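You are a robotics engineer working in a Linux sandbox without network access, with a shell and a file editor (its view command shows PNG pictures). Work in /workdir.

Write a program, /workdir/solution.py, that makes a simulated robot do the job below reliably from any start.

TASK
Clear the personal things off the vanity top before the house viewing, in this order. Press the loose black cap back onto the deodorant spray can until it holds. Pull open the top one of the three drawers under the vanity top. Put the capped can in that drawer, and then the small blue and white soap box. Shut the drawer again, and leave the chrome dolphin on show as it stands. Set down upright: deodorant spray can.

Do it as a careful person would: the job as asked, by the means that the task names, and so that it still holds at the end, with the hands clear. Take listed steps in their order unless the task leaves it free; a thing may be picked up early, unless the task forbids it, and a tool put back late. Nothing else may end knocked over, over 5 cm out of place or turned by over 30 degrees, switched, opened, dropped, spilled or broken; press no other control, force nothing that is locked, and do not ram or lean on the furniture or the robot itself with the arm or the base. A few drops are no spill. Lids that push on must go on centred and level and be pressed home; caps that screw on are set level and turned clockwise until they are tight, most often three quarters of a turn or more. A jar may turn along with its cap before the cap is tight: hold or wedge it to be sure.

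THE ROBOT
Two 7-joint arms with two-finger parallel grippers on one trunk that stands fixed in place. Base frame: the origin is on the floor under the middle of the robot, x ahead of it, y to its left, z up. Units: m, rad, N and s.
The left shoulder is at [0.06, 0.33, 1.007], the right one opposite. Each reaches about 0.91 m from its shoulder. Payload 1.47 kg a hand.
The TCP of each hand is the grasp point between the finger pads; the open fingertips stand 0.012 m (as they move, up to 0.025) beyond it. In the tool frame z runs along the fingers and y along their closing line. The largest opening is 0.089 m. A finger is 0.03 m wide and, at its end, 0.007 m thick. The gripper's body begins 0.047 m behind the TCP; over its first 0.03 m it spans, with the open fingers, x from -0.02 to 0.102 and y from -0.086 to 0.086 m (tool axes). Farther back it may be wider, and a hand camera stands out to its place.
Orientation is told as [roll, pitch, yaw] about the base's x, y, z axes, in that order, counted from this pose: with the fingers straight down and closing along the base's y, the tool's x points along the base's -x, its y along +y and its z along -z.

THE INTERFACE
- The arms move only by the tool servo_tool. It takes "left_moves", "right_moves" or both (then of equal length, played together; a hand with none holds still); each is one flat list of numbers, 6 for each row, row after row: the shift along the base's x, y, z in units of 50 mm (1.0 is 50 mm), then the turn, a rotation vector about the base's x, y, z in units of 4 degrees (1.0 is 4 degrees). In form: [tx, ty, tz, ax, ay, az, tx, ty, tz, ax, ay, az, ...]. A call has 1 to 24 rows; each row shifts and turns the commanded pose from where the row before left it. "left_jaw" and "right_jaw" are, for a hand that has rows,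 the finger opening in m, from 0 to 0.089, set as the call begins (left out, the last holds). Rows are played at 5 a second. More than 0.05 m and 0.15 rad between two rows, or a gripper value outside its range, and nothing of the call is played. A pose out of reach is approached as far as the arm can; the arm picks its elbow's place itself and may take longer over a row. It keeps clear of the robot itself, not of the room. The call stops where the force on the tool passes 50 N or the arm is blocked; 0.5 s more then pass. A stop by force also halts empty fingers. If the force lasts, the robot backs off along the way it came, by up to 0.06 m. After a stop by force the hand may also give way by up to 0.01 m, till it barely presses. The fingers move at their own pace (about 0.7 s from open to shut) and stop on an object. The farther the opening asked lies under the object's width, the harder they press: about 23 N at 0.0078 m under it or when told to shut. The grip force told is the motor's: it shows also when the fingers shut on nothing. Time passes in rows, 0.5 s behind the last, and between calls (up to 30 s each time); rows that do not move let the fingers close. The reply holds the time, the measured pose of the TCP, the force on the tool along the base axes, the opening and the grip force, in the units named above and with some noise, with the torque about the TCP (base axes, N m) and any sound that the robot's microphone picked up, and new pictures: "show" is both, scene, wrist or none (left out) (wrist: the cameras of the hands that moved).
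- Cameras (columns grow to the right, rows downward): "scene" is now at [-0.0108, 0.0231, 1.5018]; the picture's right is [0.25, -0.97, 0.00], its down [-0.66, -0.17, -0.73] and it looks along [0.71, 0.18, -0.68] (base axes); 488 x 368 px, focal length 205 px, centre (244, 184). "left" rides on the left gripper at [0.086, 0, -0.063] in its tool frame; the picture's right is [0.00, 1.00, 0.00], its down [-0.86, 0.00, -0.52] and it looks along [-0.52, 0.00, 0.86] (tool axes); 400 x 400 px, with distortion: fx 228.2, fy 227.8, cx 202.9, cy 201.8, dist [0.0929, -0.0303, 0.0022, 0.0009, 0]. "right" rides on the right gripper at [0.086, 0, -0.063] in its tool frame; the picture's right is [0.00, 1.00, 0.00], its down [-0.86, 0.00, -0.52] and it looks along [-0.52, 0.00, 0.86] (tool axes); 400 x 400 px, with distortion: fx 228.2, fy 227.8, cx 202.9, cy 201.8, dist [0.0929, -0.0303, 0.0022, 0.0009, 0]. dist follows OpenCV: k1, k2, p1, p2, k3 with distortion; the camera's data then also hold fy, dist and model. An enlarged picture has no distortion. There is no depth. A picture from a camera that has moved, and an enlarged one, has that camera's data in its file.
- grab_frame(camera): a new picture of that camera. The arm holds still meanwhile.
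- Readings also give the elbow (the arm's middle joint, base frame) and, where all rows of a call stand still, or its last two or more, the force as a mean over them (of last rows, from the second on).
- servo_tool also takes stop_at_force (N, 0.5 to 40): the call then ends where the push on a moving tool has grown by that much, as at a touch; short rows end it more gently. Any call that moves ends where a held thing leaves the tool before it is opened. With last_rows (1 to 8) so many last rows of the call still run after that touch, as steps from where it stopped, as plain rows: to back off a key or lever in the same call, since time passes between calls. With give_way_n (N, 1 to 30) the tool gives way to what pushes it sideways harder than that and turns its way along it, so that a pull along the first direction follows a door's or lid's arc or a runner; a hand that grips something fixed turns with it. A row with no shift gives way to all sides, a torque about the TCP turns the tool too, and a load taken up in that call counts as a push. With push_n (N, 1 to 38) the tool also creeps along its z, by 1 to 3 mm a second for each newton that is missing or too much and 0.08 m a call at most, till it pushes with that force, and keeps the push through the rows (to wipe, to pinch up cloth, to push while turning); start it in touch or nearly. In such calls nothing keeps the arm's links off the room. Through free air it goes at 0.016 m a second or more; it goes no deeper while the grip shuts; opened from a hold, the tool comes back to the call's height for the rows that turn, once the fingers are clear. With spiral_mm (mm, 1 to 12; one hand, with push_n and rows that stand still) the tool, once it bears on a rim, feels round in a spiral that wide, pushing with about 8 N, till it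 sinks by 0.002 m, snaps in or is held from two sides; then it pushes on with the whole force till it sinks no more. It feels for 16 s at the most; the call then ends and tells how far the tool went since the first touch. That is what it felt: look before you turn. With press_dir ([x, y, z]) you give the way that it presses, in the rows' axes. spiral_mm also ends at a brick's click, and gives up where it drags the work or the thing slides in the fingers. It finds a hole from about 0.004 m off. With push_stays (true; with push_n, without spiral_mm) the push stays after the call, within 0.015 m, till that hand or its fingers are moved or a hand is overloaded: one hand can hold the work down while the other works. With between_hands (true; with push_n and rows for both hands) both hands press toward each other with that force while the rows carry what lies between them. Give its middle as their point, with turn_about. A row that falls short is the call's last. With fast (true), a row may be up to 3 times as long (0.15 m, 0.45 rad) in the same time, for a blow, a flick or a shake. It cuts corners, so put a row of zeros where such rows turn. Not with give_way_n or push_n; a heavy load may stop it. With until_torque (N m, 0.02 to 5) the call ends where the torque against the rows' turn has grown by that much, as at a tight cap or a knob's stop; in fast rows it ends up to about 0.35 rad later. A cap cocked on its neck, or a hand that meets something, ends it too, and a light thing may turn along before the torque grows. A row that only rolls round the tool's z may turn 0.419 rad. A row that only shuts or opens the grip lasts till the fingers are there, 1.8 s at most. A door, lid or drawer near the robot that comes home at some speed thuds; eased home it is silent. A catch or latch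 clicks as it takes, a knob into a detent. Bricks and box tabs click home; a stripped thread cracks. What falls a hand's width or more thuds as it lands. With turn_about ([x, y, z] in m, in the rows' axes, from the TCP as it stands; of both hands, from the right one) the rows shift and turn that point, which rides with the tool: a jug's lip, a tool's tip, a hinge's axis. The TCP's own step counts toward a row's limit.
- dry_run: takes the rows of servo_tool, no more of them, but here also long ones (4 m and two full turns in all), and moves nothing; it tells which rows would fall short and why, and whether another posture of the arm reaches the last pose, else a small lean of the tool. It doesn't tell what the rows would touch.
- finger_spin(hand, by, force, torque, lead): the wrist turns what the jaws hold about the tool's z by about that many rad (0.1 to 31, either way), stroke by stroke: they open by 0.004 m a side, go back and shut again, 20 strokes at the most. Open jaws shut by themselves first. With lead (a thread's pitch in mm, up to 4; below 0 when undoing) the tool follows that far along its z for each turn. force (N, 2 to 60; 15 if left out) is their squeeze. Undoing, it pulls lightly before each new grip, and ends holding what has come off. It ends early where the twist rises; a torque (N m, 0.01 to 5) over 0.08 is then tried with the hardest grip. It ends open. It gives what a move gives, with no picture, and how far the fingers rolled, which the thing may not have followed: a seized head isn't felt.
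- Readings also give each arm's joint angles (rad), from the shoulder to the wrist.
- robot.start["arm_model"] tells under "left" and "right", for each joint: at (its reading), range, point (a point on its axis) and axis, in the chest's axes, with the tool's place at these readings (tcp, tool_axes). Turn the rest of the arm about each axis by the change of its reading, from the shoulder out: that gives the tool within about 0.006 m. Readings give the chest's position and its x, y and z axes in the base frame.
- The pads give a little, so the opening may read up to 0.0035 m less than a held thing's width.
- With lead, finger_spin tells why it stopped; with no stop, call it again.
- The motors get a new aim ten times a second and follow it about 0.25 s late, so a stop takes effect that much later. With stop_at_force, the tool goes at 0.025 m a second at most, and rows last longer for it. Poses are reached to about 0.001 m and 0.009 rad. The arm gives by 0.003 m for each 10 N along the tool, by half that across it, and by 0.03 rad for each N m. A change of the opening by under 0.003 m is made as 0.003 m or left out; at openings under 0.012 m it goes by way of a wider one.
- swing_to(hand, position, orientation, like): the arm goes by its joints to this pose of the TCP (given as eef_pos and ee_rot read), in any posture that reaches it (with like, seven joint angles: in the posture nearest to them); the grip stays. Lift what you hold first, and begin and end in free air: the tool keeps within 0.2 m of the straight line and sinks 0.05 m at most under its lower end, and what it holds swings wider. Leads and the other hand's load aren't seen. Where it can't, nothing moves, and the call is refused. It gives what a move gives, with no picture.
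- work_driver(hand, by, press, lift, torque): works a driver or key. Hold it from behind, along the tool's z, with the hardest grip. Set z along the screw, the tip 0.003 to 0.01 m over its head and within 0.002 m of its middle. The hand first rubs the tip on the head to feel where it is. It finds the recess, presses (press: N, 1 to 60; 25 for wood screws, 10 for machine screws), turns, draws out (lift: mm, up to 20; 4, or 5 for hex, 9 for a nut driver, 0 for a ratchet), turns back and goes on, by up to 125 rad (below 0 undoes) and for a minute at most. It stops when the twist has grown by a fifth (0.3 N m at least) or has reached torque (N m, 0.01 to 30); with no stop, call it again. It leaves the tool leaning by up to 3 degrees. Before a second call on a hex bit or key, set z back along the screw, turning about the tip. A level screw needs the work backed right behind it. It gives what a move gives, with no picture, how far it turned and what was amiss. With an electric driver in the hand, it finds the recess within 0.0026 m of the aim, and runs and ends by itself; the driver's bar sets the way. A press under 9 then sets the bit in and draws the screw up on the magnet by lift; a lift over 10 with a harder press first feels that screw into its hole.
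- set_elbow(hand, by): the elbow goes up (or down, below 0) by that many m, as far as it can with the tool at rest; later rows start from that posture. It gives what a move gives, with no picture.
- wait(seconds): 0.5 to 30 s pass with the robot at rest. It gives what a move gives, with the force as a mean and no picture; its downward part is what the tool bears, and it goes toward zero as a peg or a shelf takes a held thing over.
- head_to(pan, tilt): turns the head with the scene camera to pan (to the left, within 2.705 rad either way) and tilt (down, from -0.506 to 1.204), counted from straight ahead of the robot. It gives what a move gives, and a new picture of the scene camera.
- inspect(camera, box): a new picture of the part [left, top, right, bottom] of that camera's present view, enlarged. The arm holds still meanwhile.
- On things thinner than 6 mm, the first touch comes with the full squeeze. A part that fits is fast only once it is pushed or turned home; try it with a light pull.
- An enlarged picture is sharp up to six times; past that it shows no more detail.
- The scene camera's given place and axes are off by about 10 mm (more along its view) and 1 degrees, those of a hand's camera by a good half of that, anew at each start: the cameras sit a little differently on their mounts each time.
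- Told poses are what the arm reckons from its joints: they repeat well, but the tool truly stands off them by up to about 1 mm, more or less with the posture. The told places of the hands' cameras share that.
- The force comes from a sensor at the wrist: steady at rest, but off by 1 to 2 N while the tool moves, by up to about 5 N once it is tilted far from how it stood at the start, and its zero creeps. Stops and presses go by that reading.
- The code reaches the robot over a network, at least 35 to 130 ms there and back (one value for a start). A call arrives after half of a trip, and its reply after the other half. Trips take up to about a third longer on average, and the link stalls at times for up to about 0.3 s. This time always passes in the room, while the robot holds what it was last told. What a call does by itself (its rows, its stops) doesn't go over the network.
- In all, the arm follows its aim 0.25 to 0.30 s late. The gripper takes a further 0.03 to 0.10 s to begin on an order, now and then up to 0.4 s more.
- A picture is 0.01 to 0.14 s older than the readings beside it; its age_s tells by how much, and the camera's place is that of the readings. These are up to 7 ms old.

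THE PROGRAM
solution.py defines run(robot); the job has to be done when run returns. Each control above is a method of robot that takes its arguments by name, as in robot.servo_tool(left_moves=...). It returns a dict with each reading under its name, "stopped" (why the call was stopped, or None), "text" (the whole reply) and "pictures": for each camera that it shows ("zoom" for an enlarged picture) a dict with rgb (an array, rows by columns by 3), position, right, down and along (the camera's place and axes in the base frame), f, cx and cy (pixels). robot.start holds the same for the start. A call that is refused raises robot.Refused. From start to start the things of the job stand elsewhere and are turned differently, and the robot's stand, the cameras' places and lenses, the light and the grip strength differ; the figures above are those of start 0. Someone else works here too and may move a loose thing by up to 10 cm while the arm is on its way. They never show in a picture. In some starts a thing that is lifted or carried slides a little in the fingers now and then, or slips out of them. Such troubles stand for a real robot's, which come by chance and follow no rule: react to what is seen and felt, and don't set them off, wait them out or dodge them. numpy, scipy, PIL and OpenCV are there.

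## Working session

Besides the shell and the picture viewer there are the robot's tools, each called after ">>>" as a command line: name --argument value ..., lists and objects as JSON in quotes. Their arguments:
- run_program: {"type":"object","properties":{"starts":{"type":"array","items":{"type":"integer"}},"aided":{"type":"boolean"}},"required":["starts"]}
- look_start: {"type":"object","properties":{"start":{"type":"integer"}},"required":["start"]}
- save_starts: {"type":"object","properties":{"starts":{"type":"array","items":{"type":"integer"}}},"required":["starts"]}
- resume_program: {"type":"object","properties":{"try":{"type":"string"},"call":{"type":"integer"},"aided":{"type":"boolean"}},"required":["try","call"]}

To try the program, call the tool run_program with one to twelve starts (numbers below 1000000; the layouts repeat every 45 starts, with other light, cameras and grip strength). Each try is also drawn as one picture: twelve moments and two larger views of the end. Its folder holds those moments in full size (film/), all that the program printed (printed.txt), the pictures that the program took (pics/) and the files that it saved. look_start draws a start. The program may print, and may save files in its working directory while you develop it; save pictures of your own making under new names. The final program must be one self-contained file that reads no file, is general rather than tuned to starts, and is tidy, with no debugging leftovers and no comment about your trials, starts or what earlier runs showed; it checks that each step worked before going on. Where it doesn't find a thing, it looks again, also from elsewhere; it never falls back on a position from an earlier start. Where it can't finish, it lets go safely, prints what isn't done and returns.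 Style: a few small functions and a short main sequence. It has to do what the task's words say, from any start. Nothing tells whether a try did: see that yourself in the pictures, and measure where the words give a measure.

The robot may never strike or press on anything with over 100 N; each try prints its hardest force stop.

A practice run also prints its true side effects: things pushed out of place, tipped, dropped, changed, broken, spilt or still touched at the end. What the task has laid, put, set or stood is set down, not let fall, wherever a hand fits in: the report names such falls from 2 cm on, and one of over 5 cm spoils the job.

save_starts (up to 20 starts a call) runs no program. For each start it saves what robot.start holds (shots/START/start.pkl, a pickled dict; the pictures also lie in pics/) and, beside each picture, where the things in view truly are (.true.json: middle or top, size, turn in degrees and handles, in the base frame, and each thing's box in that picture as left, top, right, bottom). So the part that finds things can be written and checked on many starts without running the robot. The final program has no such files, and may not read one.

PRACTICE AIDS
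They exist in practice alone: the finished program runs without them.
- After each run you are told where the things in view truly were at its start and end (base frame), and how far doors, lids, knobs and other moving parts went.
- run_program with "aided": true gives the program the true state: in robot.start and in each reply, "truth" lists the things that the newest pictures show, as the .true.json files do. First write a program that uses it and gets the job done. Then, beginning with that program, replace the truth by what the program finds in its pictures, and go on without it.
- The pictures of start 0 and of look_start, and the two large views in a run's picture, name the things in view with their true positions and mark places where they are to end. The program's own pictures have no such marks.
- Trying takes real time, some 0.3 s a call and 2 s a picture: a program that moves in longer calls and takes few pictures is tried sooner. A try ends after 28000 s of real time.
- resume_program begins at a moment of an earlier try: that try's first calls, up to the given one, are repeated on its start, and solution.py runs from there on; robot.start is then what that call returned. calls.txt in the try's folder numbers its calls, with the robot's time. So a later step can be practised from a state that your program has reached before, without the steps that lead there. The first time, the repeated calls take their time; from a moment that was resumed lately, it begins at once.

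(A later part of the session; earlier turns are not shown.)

```bash
cd /workdir && ls && ls src runs | head -80 && wc -l src/*.py *.py && cat src/a_base.py src/b_arm.py src/c_room.py
```

```text
__pycache__
aided_main.py
cal0.py
cal1.py
dev.py
dolcan.json
dolphins.json
fing.py
geo.py
lib0.py
ml.py
mm.py
mont.py
pics
runs
shots
solution.py
src
start0
stub_eyes.py
summ.py
t1.py
t2.py
t3.py
t4.py
t5.py
tplan.py
truthroom.py
v
runs:
002_start1
005_start0
006_start0
007_start0
008_start0
009_start0
010_start0
011_start0
012_start3
013_start0
013_start28
013_start44
013_start8
014_start1
014_start4
015_start1
015_start3
015_start4
016_start0
016_start1
016_start10
016_start11
016_start12
016_start2
016_start4
016_start5
016_start6
016_start7
016_start8
016_start9
017_start0
017_start10
017_start2
017_start5
017_start7
017_start8

src:
a_base.py
b_arm.py
c_room.py
d_plan.py
e_body.py
f_see.py
g_job.py
   78 src/a_base.py
   87 src/b_arm.py
  108 src/c_room.py
  284 src/d_plan.py
   54 src/e_body.py
  139 src/f_see.py
  239 src/g_job.py
   10 aided_main.py
   55 cal0.py
   12 cal1.py
   30 dev.py
   12 fing.py
   32 geo.py
   78 lib0.py
    8 ml.py
   11 mm.py
   14 mont.py
   10 solution.py
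   76 stub_eyes.py
   12 summ.py
   17 t1.py
   17 t2.py
   19 t3.py
   11 t4.py
    7 t5.py
   50 tplan.py
    6 truthroom.py
 1476 total
"""Cap the deodorant can, then put it and the soap box away in the vanity's top drawer.

Poses are 4 x 4 matrices in the base frame. The vanity's frame has its origin on the floor
under the top knob, x into the vanity and y to the left along it.
"""
from collections import namedtuple

import cv2
import numpy as np
from scipy.ndimage import map_coordinates
from scipy.optimize import least_squares
from scipy.spatial.transform import Rotation

HANDS = ("left", "right")
OPEN = 0.089

# Sizes of the furniture and of the things (m).
TOP_Z, FLOOR_Z, KNOB_Z = 0.85, 0.596, (0.68, 0.47, 0.26)
RADIUS, CAP_H, CAN_H, CAP_SEAT = 0.024, 0.043, 0.154, 0.123
SOAP = np.array([0.092, 0.062, 0.034])
DOLPHIN = np.array([0.139, 0.064, 0.136])


class Failed(Exception):
    """A step cannot be done."""


# ---------------------------------------------------------------- geometry

def shift(x=0.0, y=0.0, z=0.0):
    pose = np.eye(4)
    pose[:3, 3] = x, y, z
    return pose


def turn(x=0.0, y=0.0, z=0.0):
    pose = np.eye(4)
    pose[:3, :3] = cv2.Rodrigues(np.array([x, y, z], float))[0]
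    return pose


def apply(pose, points):
    return np.asarray(points) @ pose[:3, :3].T + pose[:3, 3]


def unit(v):
    return v / np.maximum(np.linalg.norm(v, axis=-1, keepdims=True), 1e-12)


def heading(v):
    return np.arctan2(v[1], v[0])


def gap(a, b):
    return np.linalg.norm(a[:3, 3] - b[:3, 3])


def difference(a, b):
    """Shift and rotation vector that lead from pose(s) a to pose(s) b."""
    rotation = b[..., :3, :3] @ np.swapaxes(a[..., :3, :3], -1, -2)
    return b[..., :3, 3] - a[..., :3, 3], Rotation.from_matrix(rotation).as_rotvec()


DOWN = turn(y=np.pi)


def aim(point, azimuth, tilt, roll=0.0):
    """Tool pose whose fingers lean from straight down toward azimuth; camera ahead at roll 0."""
    return shift(*point) @ turn(z=azimuth) @ turn(y=-tilt) @ turn(z=np.pi + roll) @ DOWN


def at_height(poses, z):
    """The pose(s), raised to z where they are lower."""
    poses = poses.copy()
    poses[..., 2, 3] = np.maximum(poses[..., 2, 3], z)
    return poses


# ---------------------------------------------------------------- arm model

def hand_spheres(jaw):
    """Spheres [x, y, z, radius] in the tool frame that fill the hand at this opening."""
    y, reach = jaw / 2, 0.013 * np.sqrt(max(0.0, 1 - (jaw / OPEN) ** 2))
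    side = [(0.008, y + 0.004, reach, 0.007), (-0.008, y + 0.004, reach, 0.007),
            (0.006, y + 0.005, reach - 0.018, 0.009), (-0.006, y + 0.005, reach - 0.018, 0.009),
            (0, y + 0.012, reach - 0.036, 0.012), (0, y + 0.028, reach - 0.052, 0.014),
            (0, y / 2 + 0.034, -0.072, 0.014), (0, 0.024, -0.074, 0.027), (0, 0.02, -0.1, 0.034)]
    middle = [(0, 0, -0.074, 0.027), (0, 0, -0.13, 0.04), (0, 0, -0.165, 0.041),
              (0, 0, -0.205, 0.045), (0, 0, -0.245, 0.05),
              (0.088, 0, -0.076, 0.022), (0.058, 0, -0.105, 0.012), (-0.043, 0, -0.108, 0.025)]
    return np.array(side + [(a, -b, c, r) for a, b, c, r in side] + middle)


class Arm:
    """Kinematics of one arm, for many postures at once."""

    def __init__(self, start, hand):
        model, chest = start["arm_model"][hand], np.array(start["chest axes"]).T
        self.rest, self.limits = np.array(model["at"]), np.array(model["range"])
        self.points = np.array(model["point"]) @ chest.T + start["chest position"]
        self.axes = unit(np.array(model["axis"]) @ chest.T)
        self.tool = shift(*(chest @ model["tcp"] + start["chest position"]))
        self.tool[:3, :3] = Rotation.from_matrix(chest @ np.array(model["tool_axes"]).T).as_matrix()
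        self.twists = np.zeros((7, 4, 4))
        self.twists[:, :3, :3] = np.cross(np.eye(3), self.axes[:, None])
        self.twists[:, :3, 3] = np.cross(self.points, self.axes)
        self.shoulder, self.sign = self.points[0], np.sign(self.axes[0, 2])
        _, _, upper, elbow, wrist, _, _ = self.points
        along = self.axes[4] * np.sign(self.axes[4] @ (wrist - elbow))
        side = -self.axes[5]
        self.spheres = [(1, (upper + self.shoulder) / 2, 0.08), (2, upper, 0.06), (3, elbow, 0.095),
                        (3, wrist - 0.32 * along, 0.065), (3, wrist - 0.24 * along, 0.055),
                        (4, wrist - 0.17 * along, 0.052), (4, wrist - 0.15 * along + 0.05 * side, 0.05),
                        (4, wrist - 0.11 * along + 0.08 * side, 0.042),
                        (4, wrist - 0.06 * along + 0.085 * side, 0.04),
                        (4, wrist + 0.075 * side, 0.05), (5, wrist, 0.058)]

    def links(self, q):
        """How each link has moved from rest, and the tool's pose."""
        moves, total = [], np.eye(4)
        for twist, angle in zip(self.twists, (q - self.rest).T[:, :, None, None]):
            total = total @ (np.eye(4) + np.sin(angle) * twist + (1 - np.cos(angle)) * (twist @ twist))
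            moves.append(total)
        return np.stack(moves, 1), total @ self.tool

    def solve(self, q, goal, rounds):
        """Least joint motion toward the goal poses, as the servo does it. Returns q and its miss."""
        for left in range(rounds, -1, -1):
            moves, tool = self.links(q)
            offset, rotation = difference(tool, goal)
            error = np.hstack([offset, 0.3 * rotation])
            if left:
                axes = np.einsum("nkij,kj->nki", moves[..., :3, :3], self.axes)
                points = np.einsum("nkij,kj->nki", moves[..., :3, :3], self.points) + moves[..., :3, 3]
                jac = np.concatenate([np.cross(axes, tool[:, None, :3, 3] - points), 0.3 * axes], 2)
                square = jac.transpose(0, 2, 1) @ jac + 1e-4 * np.eye(6)
                step = (jac @ np.linalg.solve(square, error[..., None]))[..., 0]
                q = q + step * np.minimum(1, 0.4 / (np.abs(step).max(1, keepdims=True) + 1e-9))
        return q, np.linalg.norm(error, axis=1)

    def posture(self, goal, swivel=0.0):
        """Elbow-up postures for the goal poses."""
        wrist = goal[:, :3, 3] - 0.25 * goal[:, :3, 2] - self.shoulder
        q = np.tile([0, 0.3, 0, 1.7, 0, 0.8, 0], (len(goal), 1))
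        q[:, 0] = self.sign * np.arctan2(wrist[:, 1], wrist[:, 0]) - 0.7 * swivel
        q[:, 2] = swivel
        moves, tool = self.links(q)
        roll = (difference(tool, goal)[1] * (moves[:, 6, :3, :3] @ self.axes[6])).sum(1)
        q[:, 6] += roll
        q, miss = self.solve(q, goal, 18)
        q[:, ::2] = (q[:, ::2] + np.pi) % (2 * np.pi) - np.pi
        return q, miss

    def body(self, q, jaw, load=None):
        """Centres and radii of the spheres that fill the arm, the hand and its load."""
        moves, tool = self.links(q)
        local = np.broadcast_to(hand_spheres(jaw), (len(q),) + hand_spheres(jaw).shape)
        if load is not None:
            local = np.concatenate([local, load], 1)
        arm = np.stack([moves[:, k, :3, :3] @ p + moves[:, k, :3, 3] for k, p, _ in self.spheres], 1)
        hand = local[..., :3] @ tool[:, :3, :3].transpose(0, 2, 1) + tool[:, None, :3, 3]
        radii = np.concatenate([[r for _, _, r in self.spheres], local[0, :, 3]])
        return np.concatenate([arm, hand], 1), radii


# ---------------------------------------------------------------- what is in the way

FURNITURE = [  # x, y and z ranges in the vanity's frame
    ((0.0, 0.6), (-1.2, 1.2), (0.78, TOP_Z)),       # top
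    ((0.015, 0.6), (0.19, 1.2), (0.0, 0.78)),       # cabinet left of, right of and under the drawer
    ((0.015, 0.6), (-1.2, -0.19), (0.0, 0.78)),
    ((0.0, 0.6), (-0.19, 0.19), (0.0, 0.56)),
    ((0.425, 0.6), (-1.2, 1.2), (TOP_Z, 2.0)),      # mirror wall
    ((-1.0, 0.0), (-1.2, -0.54), (0.0, 0.87)),      # side wing, its taps and its wall
    ((-0.5, 0.0), (-1.2, -0.85), (TOP_Z, 1.04)),
    ((-1.5, 0.6), (-1.2, -1.0), (TOP_Z, 2.0)),
    ((0.04, 0.45), (0.28, 0.83), (TOP_Z, 0.87)),    # basin and its taps
    ((0.27, 0.45), (0.42, 0.68), (TOP_Z, 1.02)),
    ((0.2, 0.45), (-1.0, -0.75), (TOP_Z, 1.3)),     # vase and its flowers
    ((0.05, 0.45), (-1.0, -0.6), (1.3, 2.0)),
    ((-0.45, 0.6), (0.93, 1.4), (0.0, 1.1)),        # chest at the left end
]
DRAWER = [  # the same for the shut drawer: floor, sides, front wall and front panel
    ((0.03, 0.39), (-0.19, 0.19), (0.565, FLOOR_Z)),
    ((0.03, 0.39), (0.177, 0.195), (0.565, 0.705)),
    ((0.03, 0.39), (-0.195, -0.177), (0.565, 0.705)),
    ((0.024, 0.058), (-0.215, 0.215), (0.565, 0.705)),
    ((0.015, 0.034), (-0.215, 0.215), (0.715, 0.78)),
]
PLATE = ((-0.2, 0.162), (-0.462, 0.462), (0.68, 0.74))
TRUNK = [PLATE, ((-0.13, -0.05), (-0.04, 0.04), (0.74, 1.5)), ((-0.15, 0.06), (-0.1, 0.1), (1.42, 1.6))]
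SIZES = {"cap": (2 * RADIUS, 2 * RADIUS, CAP_H), "can": (2 * RADIUS, 2 * RADIUS, CAN_H),
         "capped can": (2 * RADIUS, 2 * RADIUS, CAP_SEAT + CAP_H), "soap box": SOAP, "dolphin": DOLPHIN}
ROUND = ("cap", "can", "capped can")

Solid = namedtuple("Solid", "pose half rounding")  # a box whose edges along its z are rounded


def solid(frame, ranges, rounding=0.0):
    low, high = np.array(ranges, float).T
    return Solid(frame @ shift(*(low + high) / 2), (high - low) / 2 - (rounding, rounding, 0), rounding)


def thing_solid(name, pose, margin=0.0):
    """A thing's pose has its origin in the middle of its foot."""
    x, y, z = SIZES[name]
    rounding = {"soap box": 0.004, "dolphin": 0.02}.get(name, RADIUS) + margin
    x, y = x / 2 + margin, y / 2 + margin
    return solid(pose, ((-x, x), (-y, y), (-margin, z + margin)), rounding)


def distance(points, body):
    out = np.maximum(np.abs((points - body.pose[:3, 3]) @ body.pose[:3, :3]) - body.half, 0)
    flat = np.maximum(np.hypot(out[..., 0], out[..., 1]) - body.rounding, 0)
    return np.hypot(flat, out[..., 2])


def upright(pose):
    return pose[2, 2] > 0.95


def in_drawer(pose):
    return pose[2, 3] < TOP_Z - 0.05


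class Room:
    """What is known so far: the vanity's pose, how far the drawer is out, and the loose things."""

    def __init__(self):
        self.vanity, self.out = None, 0.0
        self.things, self.brushes = {}, []

    def drawer(self):
        return self.vanity @ shift(-self.out)

    def knob(self):
        return self.drawer() @ shift(z=KNOB_Z[0])

    def ahead(self):
        return heading(self.vanity[:3, 0])

    def inside(self, pose):
        """Whether a pose lies in the drawer, behind its front."""
        x, y, z = apply(np.linalg.inv(self.drawer()), pose[:3, 3])
        return x > 0.06 and abs(y) < 0.18 and z < TOP_Z

    def pulled(self, first, last):
        """How far a move from one pose to another has drawn the drawer out."""
        return (first - last)[:3, 3] @ self.vanity[:3, 0]

    def slide_to(self, out):
        """Move the drawer, and with it the things inside."""
        along = shift(*(self.out - out) * self.vanity[:3, 0])
        self.things = {name: along @ pose if in_drawer(pose) else pose for name, pose in self.things.items()}
        self.out = out

    def loose(self, skip=()):
        return [brush._replace(pose=self.drawer() @ brush.pose) for brush in self.brushes] + [
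            thing_solid(name, pose, 0.01 if name == "dolphin" else 0.003)
            for name, pose in self.things.items() if name not in skip]

    def solids(self, skip=()):
        drawer = [] if "drawer" in skip else [solid(self.drawer(), ranges) for ranges in DRAWER]
        return [solid(self.vanity, ranges) for ranges in FURNITURE] + drawer + self.loose(skip)

    def travel(self):
        """How far the drawer can come out before its front nears the robot's own plate."""
        front = apply(self.vanity, [(0.015, y, 0.71) for y in np.linspace(-0.215, 0.215, 44)])
        plate = solid(np.eye(4), PLATE)
        return next((out for out in np.arange(0.275, 0.1, -0.005)
                     if distance(front - out * self.vanity[:3, 0], plate).min() > 0.008), 0.1)
```

```bash
cd /workdir && cat src/d_plan.py src/e_body.py
```

```text
# ---------------------------------------------------------------- planning

FREE_Z = 1.12                                    # the tool swings freely above this height
LOOK_BACK = 0.13                                 # first look at a thing from this far behind its grip
TILTS = np.array([-0.9, -0.6, -0.3, 0.0, 0.25, 0.5, 0.7, 0.9, 1.1, 1.3])
TURNS = np.array([turn(z=a) for a in np.arange(24) * np.pi / 12])
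RELEASE = {"cap": 0.07, "can": 0.07, "capped can": 0.07, "soap box": 0.076}
FOLDED = [-0.2, 0.0, 1.75, 0.0, 1.52]            # joints 2 to 6 with the hand close above the shoulder
FINGERTIP = shift(0.015, 0, -0.025)              # from the lower corner of the shut fingers to the TCP

Plan = namedtuple("Plan", "cost hand posture poses")


def cheapest(plans):
    return min((plan for plan in plans if plan and np.isfinite(plan.cost)), key=lambda plan: plan.cost,
               default=None)


class Planner:
    """Tries out straight tool paths on the arm model; an infinite cost means it can't be done."""

    def __init__(self, arms, room):
        self.arms, self.room = arms, room

    def crowding(self, hand, centres, radii, skip, own=0):
        """Grows as spheres come within 3 cm of anything. The first `own` ones may touch the trunk."""
        trunk = [solid(np.eye(4), ranges) for ranges in TRUNK]
        for name, arm in self.arms.items():
            top = 1.08 if name == hand else 1.4
            trunk.append(solid(shift(*arm.shoulder[:2]), ((-0.1, 0.1), (-0.1, 0.1), (0.8, top)), 0.1))
        room = [(distance(centres, body) - radii).min(1) for body in self.room.solids(skip)]
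        room = np.array(room + [(distance(centres[:, own:], body) - radii[own:]).min(1) for body in trunk])
        return np.where(room.min(0) < 0.002, np.inf, (np.maximum(1 - room / 0.03, 0) ** 2).sum(0))

    def strain(self, hand, q, jaw, load=None, skip=()):
        """Cost of postures: things close by, joints near their ends and a stretched elbow."""
        arm = self.arms[hand]
        low = np.maximum(arm.limits[:, 0], (-9, -1.3, -9, 0.55, -9, -1.2, -9))
        high = np.minimum(arm.limits[:, 1], (9, 1.75, 9, 2.8, 9, 2.3, 9))
        spare = np.minimum(q - low, high - q)
        cost = (np.maximum(1 - spare / 0.4, 0) ** 2).sum(1) + 0.03 * (q[:, 4] ** 2 + q[:, 5] ** 2 / 4)
        cost[spare.min(1) < 0.05] = np.inf
        return cost + self.crowding(hand, *arm.body(q, jaw, load), skip, own=4)

    def stand(self, hand, poses, jaw, load=None, skip=()):
        """The best posture for each tool pose, and its cost."""
        arm, local = self.arms[hand], hand_spheres(jaw)
        centres = local[:, :3] @ poses[:, :3, :3].transpose(0, 2, 1) + poses[:, None, :3, 3]
        wrists = poses[:, :3, 3] - 0.247 * poses[:, :3, 2]
        near = np.flatnonzero(np.linalg.norm(wrists - arm.shoulder, axis=1) < 0.72)
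        near = near[np.isfinite(self.crowding(hand, centres[near], local[:, 3], skip))] if len(near) else near
        best, costs = np.zeros((len(poses), 7)), np.full(len(poses), np.inf)
        for swivel in (0.0, 0.7, -0.7) if len(near) else ():
            q, miss = arm.posture(poses[near], swivel)
            cost = self.strain(hand, q, jaw, None if load is None else load[near], skip) + 0.2 * abs(swivel)
            better = (miss < 0.001) & (cost < costs[near])
            best[near[better]], costs[near[better]] = q[better], cost[better]
        return best, costs

    def trace(self, hand, q, costs, way, jaw, load=None, skip=()):
        """Follow straight lines through the way's poses. Returns the last postures and worst costs."""
        arm, q, costs = self.arms[hand], q.copy(), costs.copy()
        for goal in way:
            live = np.flatnonzero(np.isfinite(costs))
            if not len(live):
                break
            first = arm.links(q[live])[1]
            offset, rotation = difference(first, goal[live])
            steps = int(1 + max(np.linalg.norm(offset, axis=1).max() / 0.02,
                                np.linalg.norm(rotation, axis=1).max() / 0.12))
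            for part in np.arange(1, steps + 1) / steps:
                pose = first.copy()
                pose[:, :3, :3] = Rotation.from_rotvec(part * rotation).as_matrix() @ first[:, :3, :3]
                pose[:, :3, 3] += part * offset
                moved, miss = arm.solve(q[live], pose, 2)
                cost = self.strain(hand, moved, jaw, None if load is None else load[live], skip)
                cost[(miss > 0.002) | (np.abs(moved - q[live]).max(1) > 0.3)] = np.inf
                q[live], costs[live] = moved, np.maximum(costs[live], cost)
                keep = np.isfinite(cost)
                live, first, offset, rotation = live[keep], first[keep], offset[keep], rotation[keep]
                if not len(live):
                    break
        return q, costs

    def approach(self, hand, poses, back, jaw, skip=()):
        """Postures at the poses and high above `back`, and the cost of coming down from there."""
        q, costs = self.stand(hand, poses, jaw, skip=skip)
        high, costs = self.trace(hand, q, costs, [back, at_height(back, FREE_Z)], jaw, skip=skip)
        return q, high, costs

    def route(self, hand, first, last):
        """Postures to swing through: the direct way where it is clear, else round with the arm folded."""
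        arm = self.arms[hand]
        crowding = self.crowding(hand, *arm.body(np.linspace(first, last, 40), OPEN), (), own=4)
        if crowding.max() <= crowding[[0, -1]].max() + 0.05:
            return [last]
        return [np.r_[first[0], FOLDED, first[6]], np.r_[last[0], FOLDED, last[6]], last]

    def view(self, point, back, azimuth, tilt, hands=HANDS):
        """A pose that points the hand at a place from this far back, about from the given direction."""
        swerves = np.array([(a, t) for a in np.arange(-1.2, 1.3, 0.2) for t in np.arange(-0.2, 0.5, 0.1)])
        poses = np.array([aim(point, azimuth + a, tilt + t) @ shift(z=-back) for a, t in swerves])
        plans = []
        for hand in hands:
            _, high, costs = self.approach(hand, poses, poses, OPEN)
            costs += swerves ** 2 @ (2, 8)
            k = np.argmin(costs)
            plans.append(Plan(costs[k], hand, high[k], dict(back=poses[k])))
        return cheapest(plans)

    def carry(self, name, goals, goal_costs, onto=None):
        """The cheapest way for one hand to take a thing and set it down at one of the goal poses."""
        holds, kinds, picks = grips(name, self.room.things[name])
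        loads = np.array([load_spheres(name, hold) for hold in holds])
        return cheapest(self.carry_with(hand, name, holds, loads, kinds, picks, goals, goal_costs, onto)
                        for hand in HANDS)

    def carry_with(self, hand, name, holds, loads, kinds, picks, goals, goal_costs, onto):
        jaw, skip = RELEASE[name], (name, onto)
        backs = picks @ shift(z=-LOOK_BACK)
        q_pick, q_high, pick_costs = self.approach(hand, picks, backs, OPEN, (name,))
        pick_costs += 0.6 * (lean(picks) - 0.4) ** 2
        usable = np.unique(kinds[np.isfinite(pick_costs)])
        if not len(usable):
            return None
        place_kinds = np.repeat(usable, len(goals))
        places = (goals[None] @ holds[usable, None]).reshape(-1, 4, 4)
        q_place, place_costs = self.stand(hand, places, jaw, loads[place_kinds], skip)
        leaves = places if in_drawer(goals[0]) else places @ shift(z=-0.07)
        _, place_costs = self.trace(hand, q_place, place_costs, [leaves, at_height(leaves, 1.0)], jaw, skip=skip)
        place_costs += np.tile(goal_costs, len(usable)) + np.where(bool(onto) & (lean(places) < -0.35), np.inf, 0)
        i, j = np.nonzero((kinds[:, None] == place_kinds) & np.isfinite(pick_costs[:, None] + place_costs))
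        costs = pick_costs[i] + place_costs[j] + 0.1 * np.abs(q_pick[i] - q_place[j]).sum(1)
        order = np.argsort(costs)[:600]
        for chunk in np.array_split(order, len(order) // 100 + 1) if len(order) else ():
            a, b = i[chunk], j[chunk]
            for rise in (0.18,) if onto else (0.025, 0.07, 0.2):
                z = np.maximum(TOP_Z + rise + places[b, 2, 3] - goals[b % len(goals), 2, 3], picks[a, 2, 3] + 0.025)
                lift, over = at_height(picks[a], z), at_height(places[b], z)
                near = stand_off(over) if onto else over
                load, start = loads[kinds[a]], np.zeros(len(a))
                q, cost = self.trace(hand, q_pick[a], start, [lift, near, over], jaw, load, (name,))
                q, cost = self.trace(hand, q, cost, [places[b]], jaw, load, skip)
                q, cost = self.trace(hand, q, cost, [leaves[b], at_height(leaves[b], FREE_Z)], jaw, skip=skip)
                k = np.argmin(cost + costs[chunk])
                if np.isfinite(cost[k]):
                    poses = dict(back=backs[a[k]], pick=picks[a[k]], lift=lift[k], near=near[k], over=over[k],
                                 place=places[b[k]], leave=leaves[b[k]],
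                                 goal=places[b[k]] @ np.linalg.inv(picks[a[k]]) @ self.room.things[name])
                    return Plan(cost[k] + costs[chunk[k]] + 2 * rise, hand, q_high[a[k]], poses)
        return None

    def drag(self, name, offsets, offset_costs):
        """The cheapest way to lay a fingertip on top of a thing and draw it along by one of the offsets."""
        top = summit(name, self.room.things[name])
        touches = np.array([aim(top, a, tilt) @ FINGERTIP
                            for a in np.arange(24) * np.pi / 12 for tilt in (0.5, 0.8, 1.0, 1.15, 1.3)])
        backs = shift(z=0.04) @ touches @ shift(z=-0.07)
        plans = []
        for hand in HANDS:
            q, high, costs = self.approach(hand, touches, backs, 0.0, (name,))
            for k in np.argsort(costs)[:3]:
                ends = np.array([shift(*offset) @ touches[k] for offset in offsets])
                load = load_spheres(name, np.linalg.inv(self.room.things[name]) @ touches[k])
                many = [np.repeat(value[None], len(ends), 0) for value in (q[k], costs[k], load)]
                _, cost = self.trace(hand, many[0], many[1], [ends, at_height(ends, FREE_Z)], 0.0, many[2], (name,))
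                m = np.argmin(cost + offset_costs)
                plans.append(Plan(cost[m] + offset_costs[m], hand, high[k],
                                  dict(back=backs[k], touch=touches[k], end=ends[m])))
        return cheapest(plans)

    def slide(self, target):
        """The grip, on the knob or on the rim of its front, that takes the drawer nearest to the target."""
        knob = [turn(x=roll) @ aim((-0.004, 0, 0), np.pi, tilt)
                for roll in np.arange(-1.2, 1.3, 0.2) for tilt in (-0.6, -0.75, -0.95)]
        rim = [aim((0.0245, y, 0.088), azimuth, tilt) for y in (-0.1, -0.05, 0, 0.05, 0.1)
               for azimuth in (np.pi / 2, -np.pi / 2) for tilt in (-0.4, 0, 0.4)]
        return cheapest(self.slide_with(hand, np.array(holds), aside, target)
                        for hand in HANDS for holds, aside in ((knob, -0.012), (rim, 0.0)))

    def slide_with(self, hand, holds, aside, target):
        room, was = self.room, self.room.out
        away = shift(aside) @ holds @ shift(z=-0.045)
        grip, back = room.knob() @ holds, room.knob() @ away
        q, high, costs = self.approach(hand, grip, back, 0.06)
        stages = []
        for out in np.linspace(was, target, int(2 + abs(target - was) / 0.02))[1:]:
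            room.slide_to(out)
            q, costs = self.trace(hand, q, costs, [room.knob() @ holds], 0.04, skip=("drawer",))
            stages.append((out, q, costs))
        plan = None
        for out, q, costs in reversed(stages):
            room.slide_to(out)
            leave = room.knob() @ away
            costs = self.trace(hand, q, costs, [leave, at_height(leave, FREE_Z)], 0.06)[1]
            k = np.argmin(costs)
            if np.isfinite(costs[k]):
                plan = Plan(costs[k] + 100 * abs(target - out), hand, high[k],
                            dict(back=back[k], grip=grip[k], end=room.knob() @ holds[k], leave=leave[k]))
                break
        room.slide_to(was)
        return plan


def lean(tools):
    """How far the fingers lean from straight down; positive with the camera on top."""
    return np.arctan2(tools[..., 2, 0], -tools[..., 2, 2])


def stand_off(tools):
    """The poses, drawn back level so that the camera sees past a held cap what lay under it."""
    back = unit(tools[..., :3, 0] * (1, 1, 0)) * (0.05 + 0.055 * np.maximum(lean(tools), 0))[..., None]
    tools = tools.copy()
    tools[..., :3, 3] -= back
    return tools


def summit(name, pose):
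    """The middle of a thing's top."""
    size = np.array(SIZES[name])
    return apply(pose, (0, 0, size[2] / 2)) + (0, 0, size[np.argmax(np.abs(pose[2, :3]))] / 2)


def grips(name, pose):
    """Tool poses relative to the thing, and for each way to take it the number of one and its pose."""
    size, top = np.array(SIZES[name]), summit(name, pose)
    if name in ROUND and abs(pose[2, 2]) > 0.7:
        depth = 0.01 if name == "cap" else 0.03 if name == "capped can" else 0.037
        holds = np.linalg.inv(pose) @ np.array([aim(top - (0, 0, depth), 0, tilt) for tilt in TILTS])
        picks = (pose @ TURNS)[None] @ holds[:, None]
        return holds, np.repeat(np.arange(len(holds)), len(TURNS)), picks.reshape(-1, 4, 4)
    point = apply(pose, (0, 0, size[2] / 2))
    point[2] += max(0.029 - (top - point)[2], 0)
    level = [k for k in range(3) if abs(pose[2, k]) < 0.7]
    long = 2 if name in ROUND else max(level, key=lambda k: size[k])
    picks = np.array([aim(point, heading(way * pose[:3, long]), tilt) for way in (1, -1) for tilt in TILTS])
    return np.linalg.inv(pose) @ picks, np.arange(len(picks)), picks


def load_spheres(name, hold):
    """Spheres in the tool frame that fill a held thing, but for the foot that it is set down on."""
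    x, y, z = SIZES[name]
    if name == "soap box":
        spheres = [(a * (x / 2 - 0.01), b * (y / 2 - 0.01), 0.02, 0.013) for a in (-1, 0, 1) for b in (-1, 1)]
    else:
        spheres = [(0, 0, h, RADIUS + 0.001) for h in np.linspace(0.032, max(z - 0.02, 0.032), 5)]
    spheres = np.array(spheres)
    return np.column_stack([apply(np.linalg.inv(hold), spheres[:, :3]), spheres[:, 3]])


def free_spots(name, feet, others):
    """Upright poses at the feet, turned all ways, and how far each stays from the other solids."""
    goals = (np.array(feet)[:, None] @ TURNS[None]).reshape(-1, 4, 4)
    x, y, _ = SIZES[name]
    rim = TURNS[:, :3, 0] * RADIUS if name in ROUND else [(a * x / 2, b * y / 2, 0)
                                                          for a in (-1, 0, 1) for b in (-1, 0, 1)]
    rims = (np.array(rim) + (0, 0, 0.01)) @ goals[:, :3, :3].transpose(0, 2, 1) + goals[:, None, :3, 3]
    spare = np.min([np.ones(len(goals))] + [distance(rims, body).min(1) for body in others], 0)
    return goals[spare > 0.008], spare[spare > 0.008]


def drawer_spots(room, name):
    """Poses on the free part of the drawer's floor, and costs that keep its widest gap for the soap."""
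    others = [solid(room.drawer(), ranges) for ranges in DRAWER[1:]] + room.loose((name,))
    feet = [room.drawer() @ shift(x, y, FLOOR_Z) for x in np.arange(0.1, max(room.out - 0.03, 0.121), 0.02)
            for y in np.arange(-0.135, 0.14, 0.03)]
    goals, spare = free_spots(name, feet, others)
    costs = np.maximum(1 - spare / 0.03, 0) ** 2
    if name != "soap box":
        gaps, widths = free_spots("soap box", feet, others)
        for widest in gaps[np.argsort(widths)[-1:]]:
            costs += 25 * np.maximum(0.2 - np.linalg.norm(goals[:, :3, 3] - widest[:3, 3], axis=1), 0)
    return goals, costs


def handy_spots(room, name, arms):
    """Free poses on the front of the top, and costs that favour those near a shoulder."""
    feet = [room.vanity @ shift(x, y, TOP_Z) for x in (0.07, 0.13) for y in np.arange(-0.36, 0.2, 0.06)]
    goals, spare = free_spots(name, feet, room.loose((name,)))
    reach = np.min([np.linalg.norm(goals[:, :2, 3] - arm.shoulder[:2], axis=1) for arm in arms.values()], 0)
    far = np.linalg.norm(goals[:, :3, 3] - room.knob()[:3, 3], axis=1)
    return goals, 3 * np.maximum(1 - spare / 0.08, 0) ** 2 + 20 * np.maximum(reach - 0.55, 0) + 2 * far


# ---------------------------------------------------------------- moving

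class Body:
    """The robot's controls, in terms of poses."""

    def __init__(self, robot):
        self.robot, self.state = robot, dict(robot.start)
        self.arms = {hand: Arm(robot.start, hand) for hand in HANDS}

    def call(self, control, **arguments):
        reply = getattr(self.robot, control)(**arguments)
        self.state.update(reply)
        return reply

    def pose(self, hand):
        pose = shift(*self.state[hand + "_eef_pos"])
        pose[:3, :3] = Rotation.from_euler("xyz", self.state[hand + "_ee_rot"]).as_matrix()
        return pose @ DOWN

    def joints(self, hand):
        return np.array(self.state[hand + "_joint angles"])

    def width(self, hand):
        return self.state[hand + "_grip_width"]

    def play(self, hand, rows, **options):
        """Play rows of [shift, rotation vector]; returns why they were stopped, or None."""
        rows = np.asarray(rows) / np.repeat([0.05, np.radians(4)], 3)
        for first in range(0, len(rows), 24):
            options[hand + "_moves"] = rows[first:first + 24].ravel().tolist()
            if self.call("servo_tool", **options)["stopped"]:
                break
        return self.state["stopped"]

    def move(self, hand, goal, step=0.04, **options):
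        """Go straight to the goal pose and settle there."""
        offset, rotation = difference(self.pose(hand), goal)
        count = int(1 + max(np.linalg.norm(offset) / step, np.linalg.norm(rotation) / (3 * step)))
        return self.play(hand, [np.r_[offset, rotation] / count] * count + [np.zeros(6)], **options)

    def grip(self, hand, jaw):
        self.play(hand, np.zeros((3, 6)), **{hand + "_jaw": jaw})
        return self.width(hand)

    def swing(self, hand, q):
        """Go to a posture by the joints, in steps short enough for the tool to stay near a line."""
        arm, first = self.arms[hand], self.joints(hand)
        steps = int(1 + np.abs(q - first)[:6].max() / 1.1)
        for like in np.linspace(first, q, steps + 1)[1:]:
            pose = arm.links(like[None])[1][0] @ DOWN
            self.call("swing_to", hand=hand, position=pose[:3, 3].tolist(), like=like.tolist(),
                      orientation=Rotation.from_matrix(pose[:3, :3]).as_euler("xyz").tolist())
```

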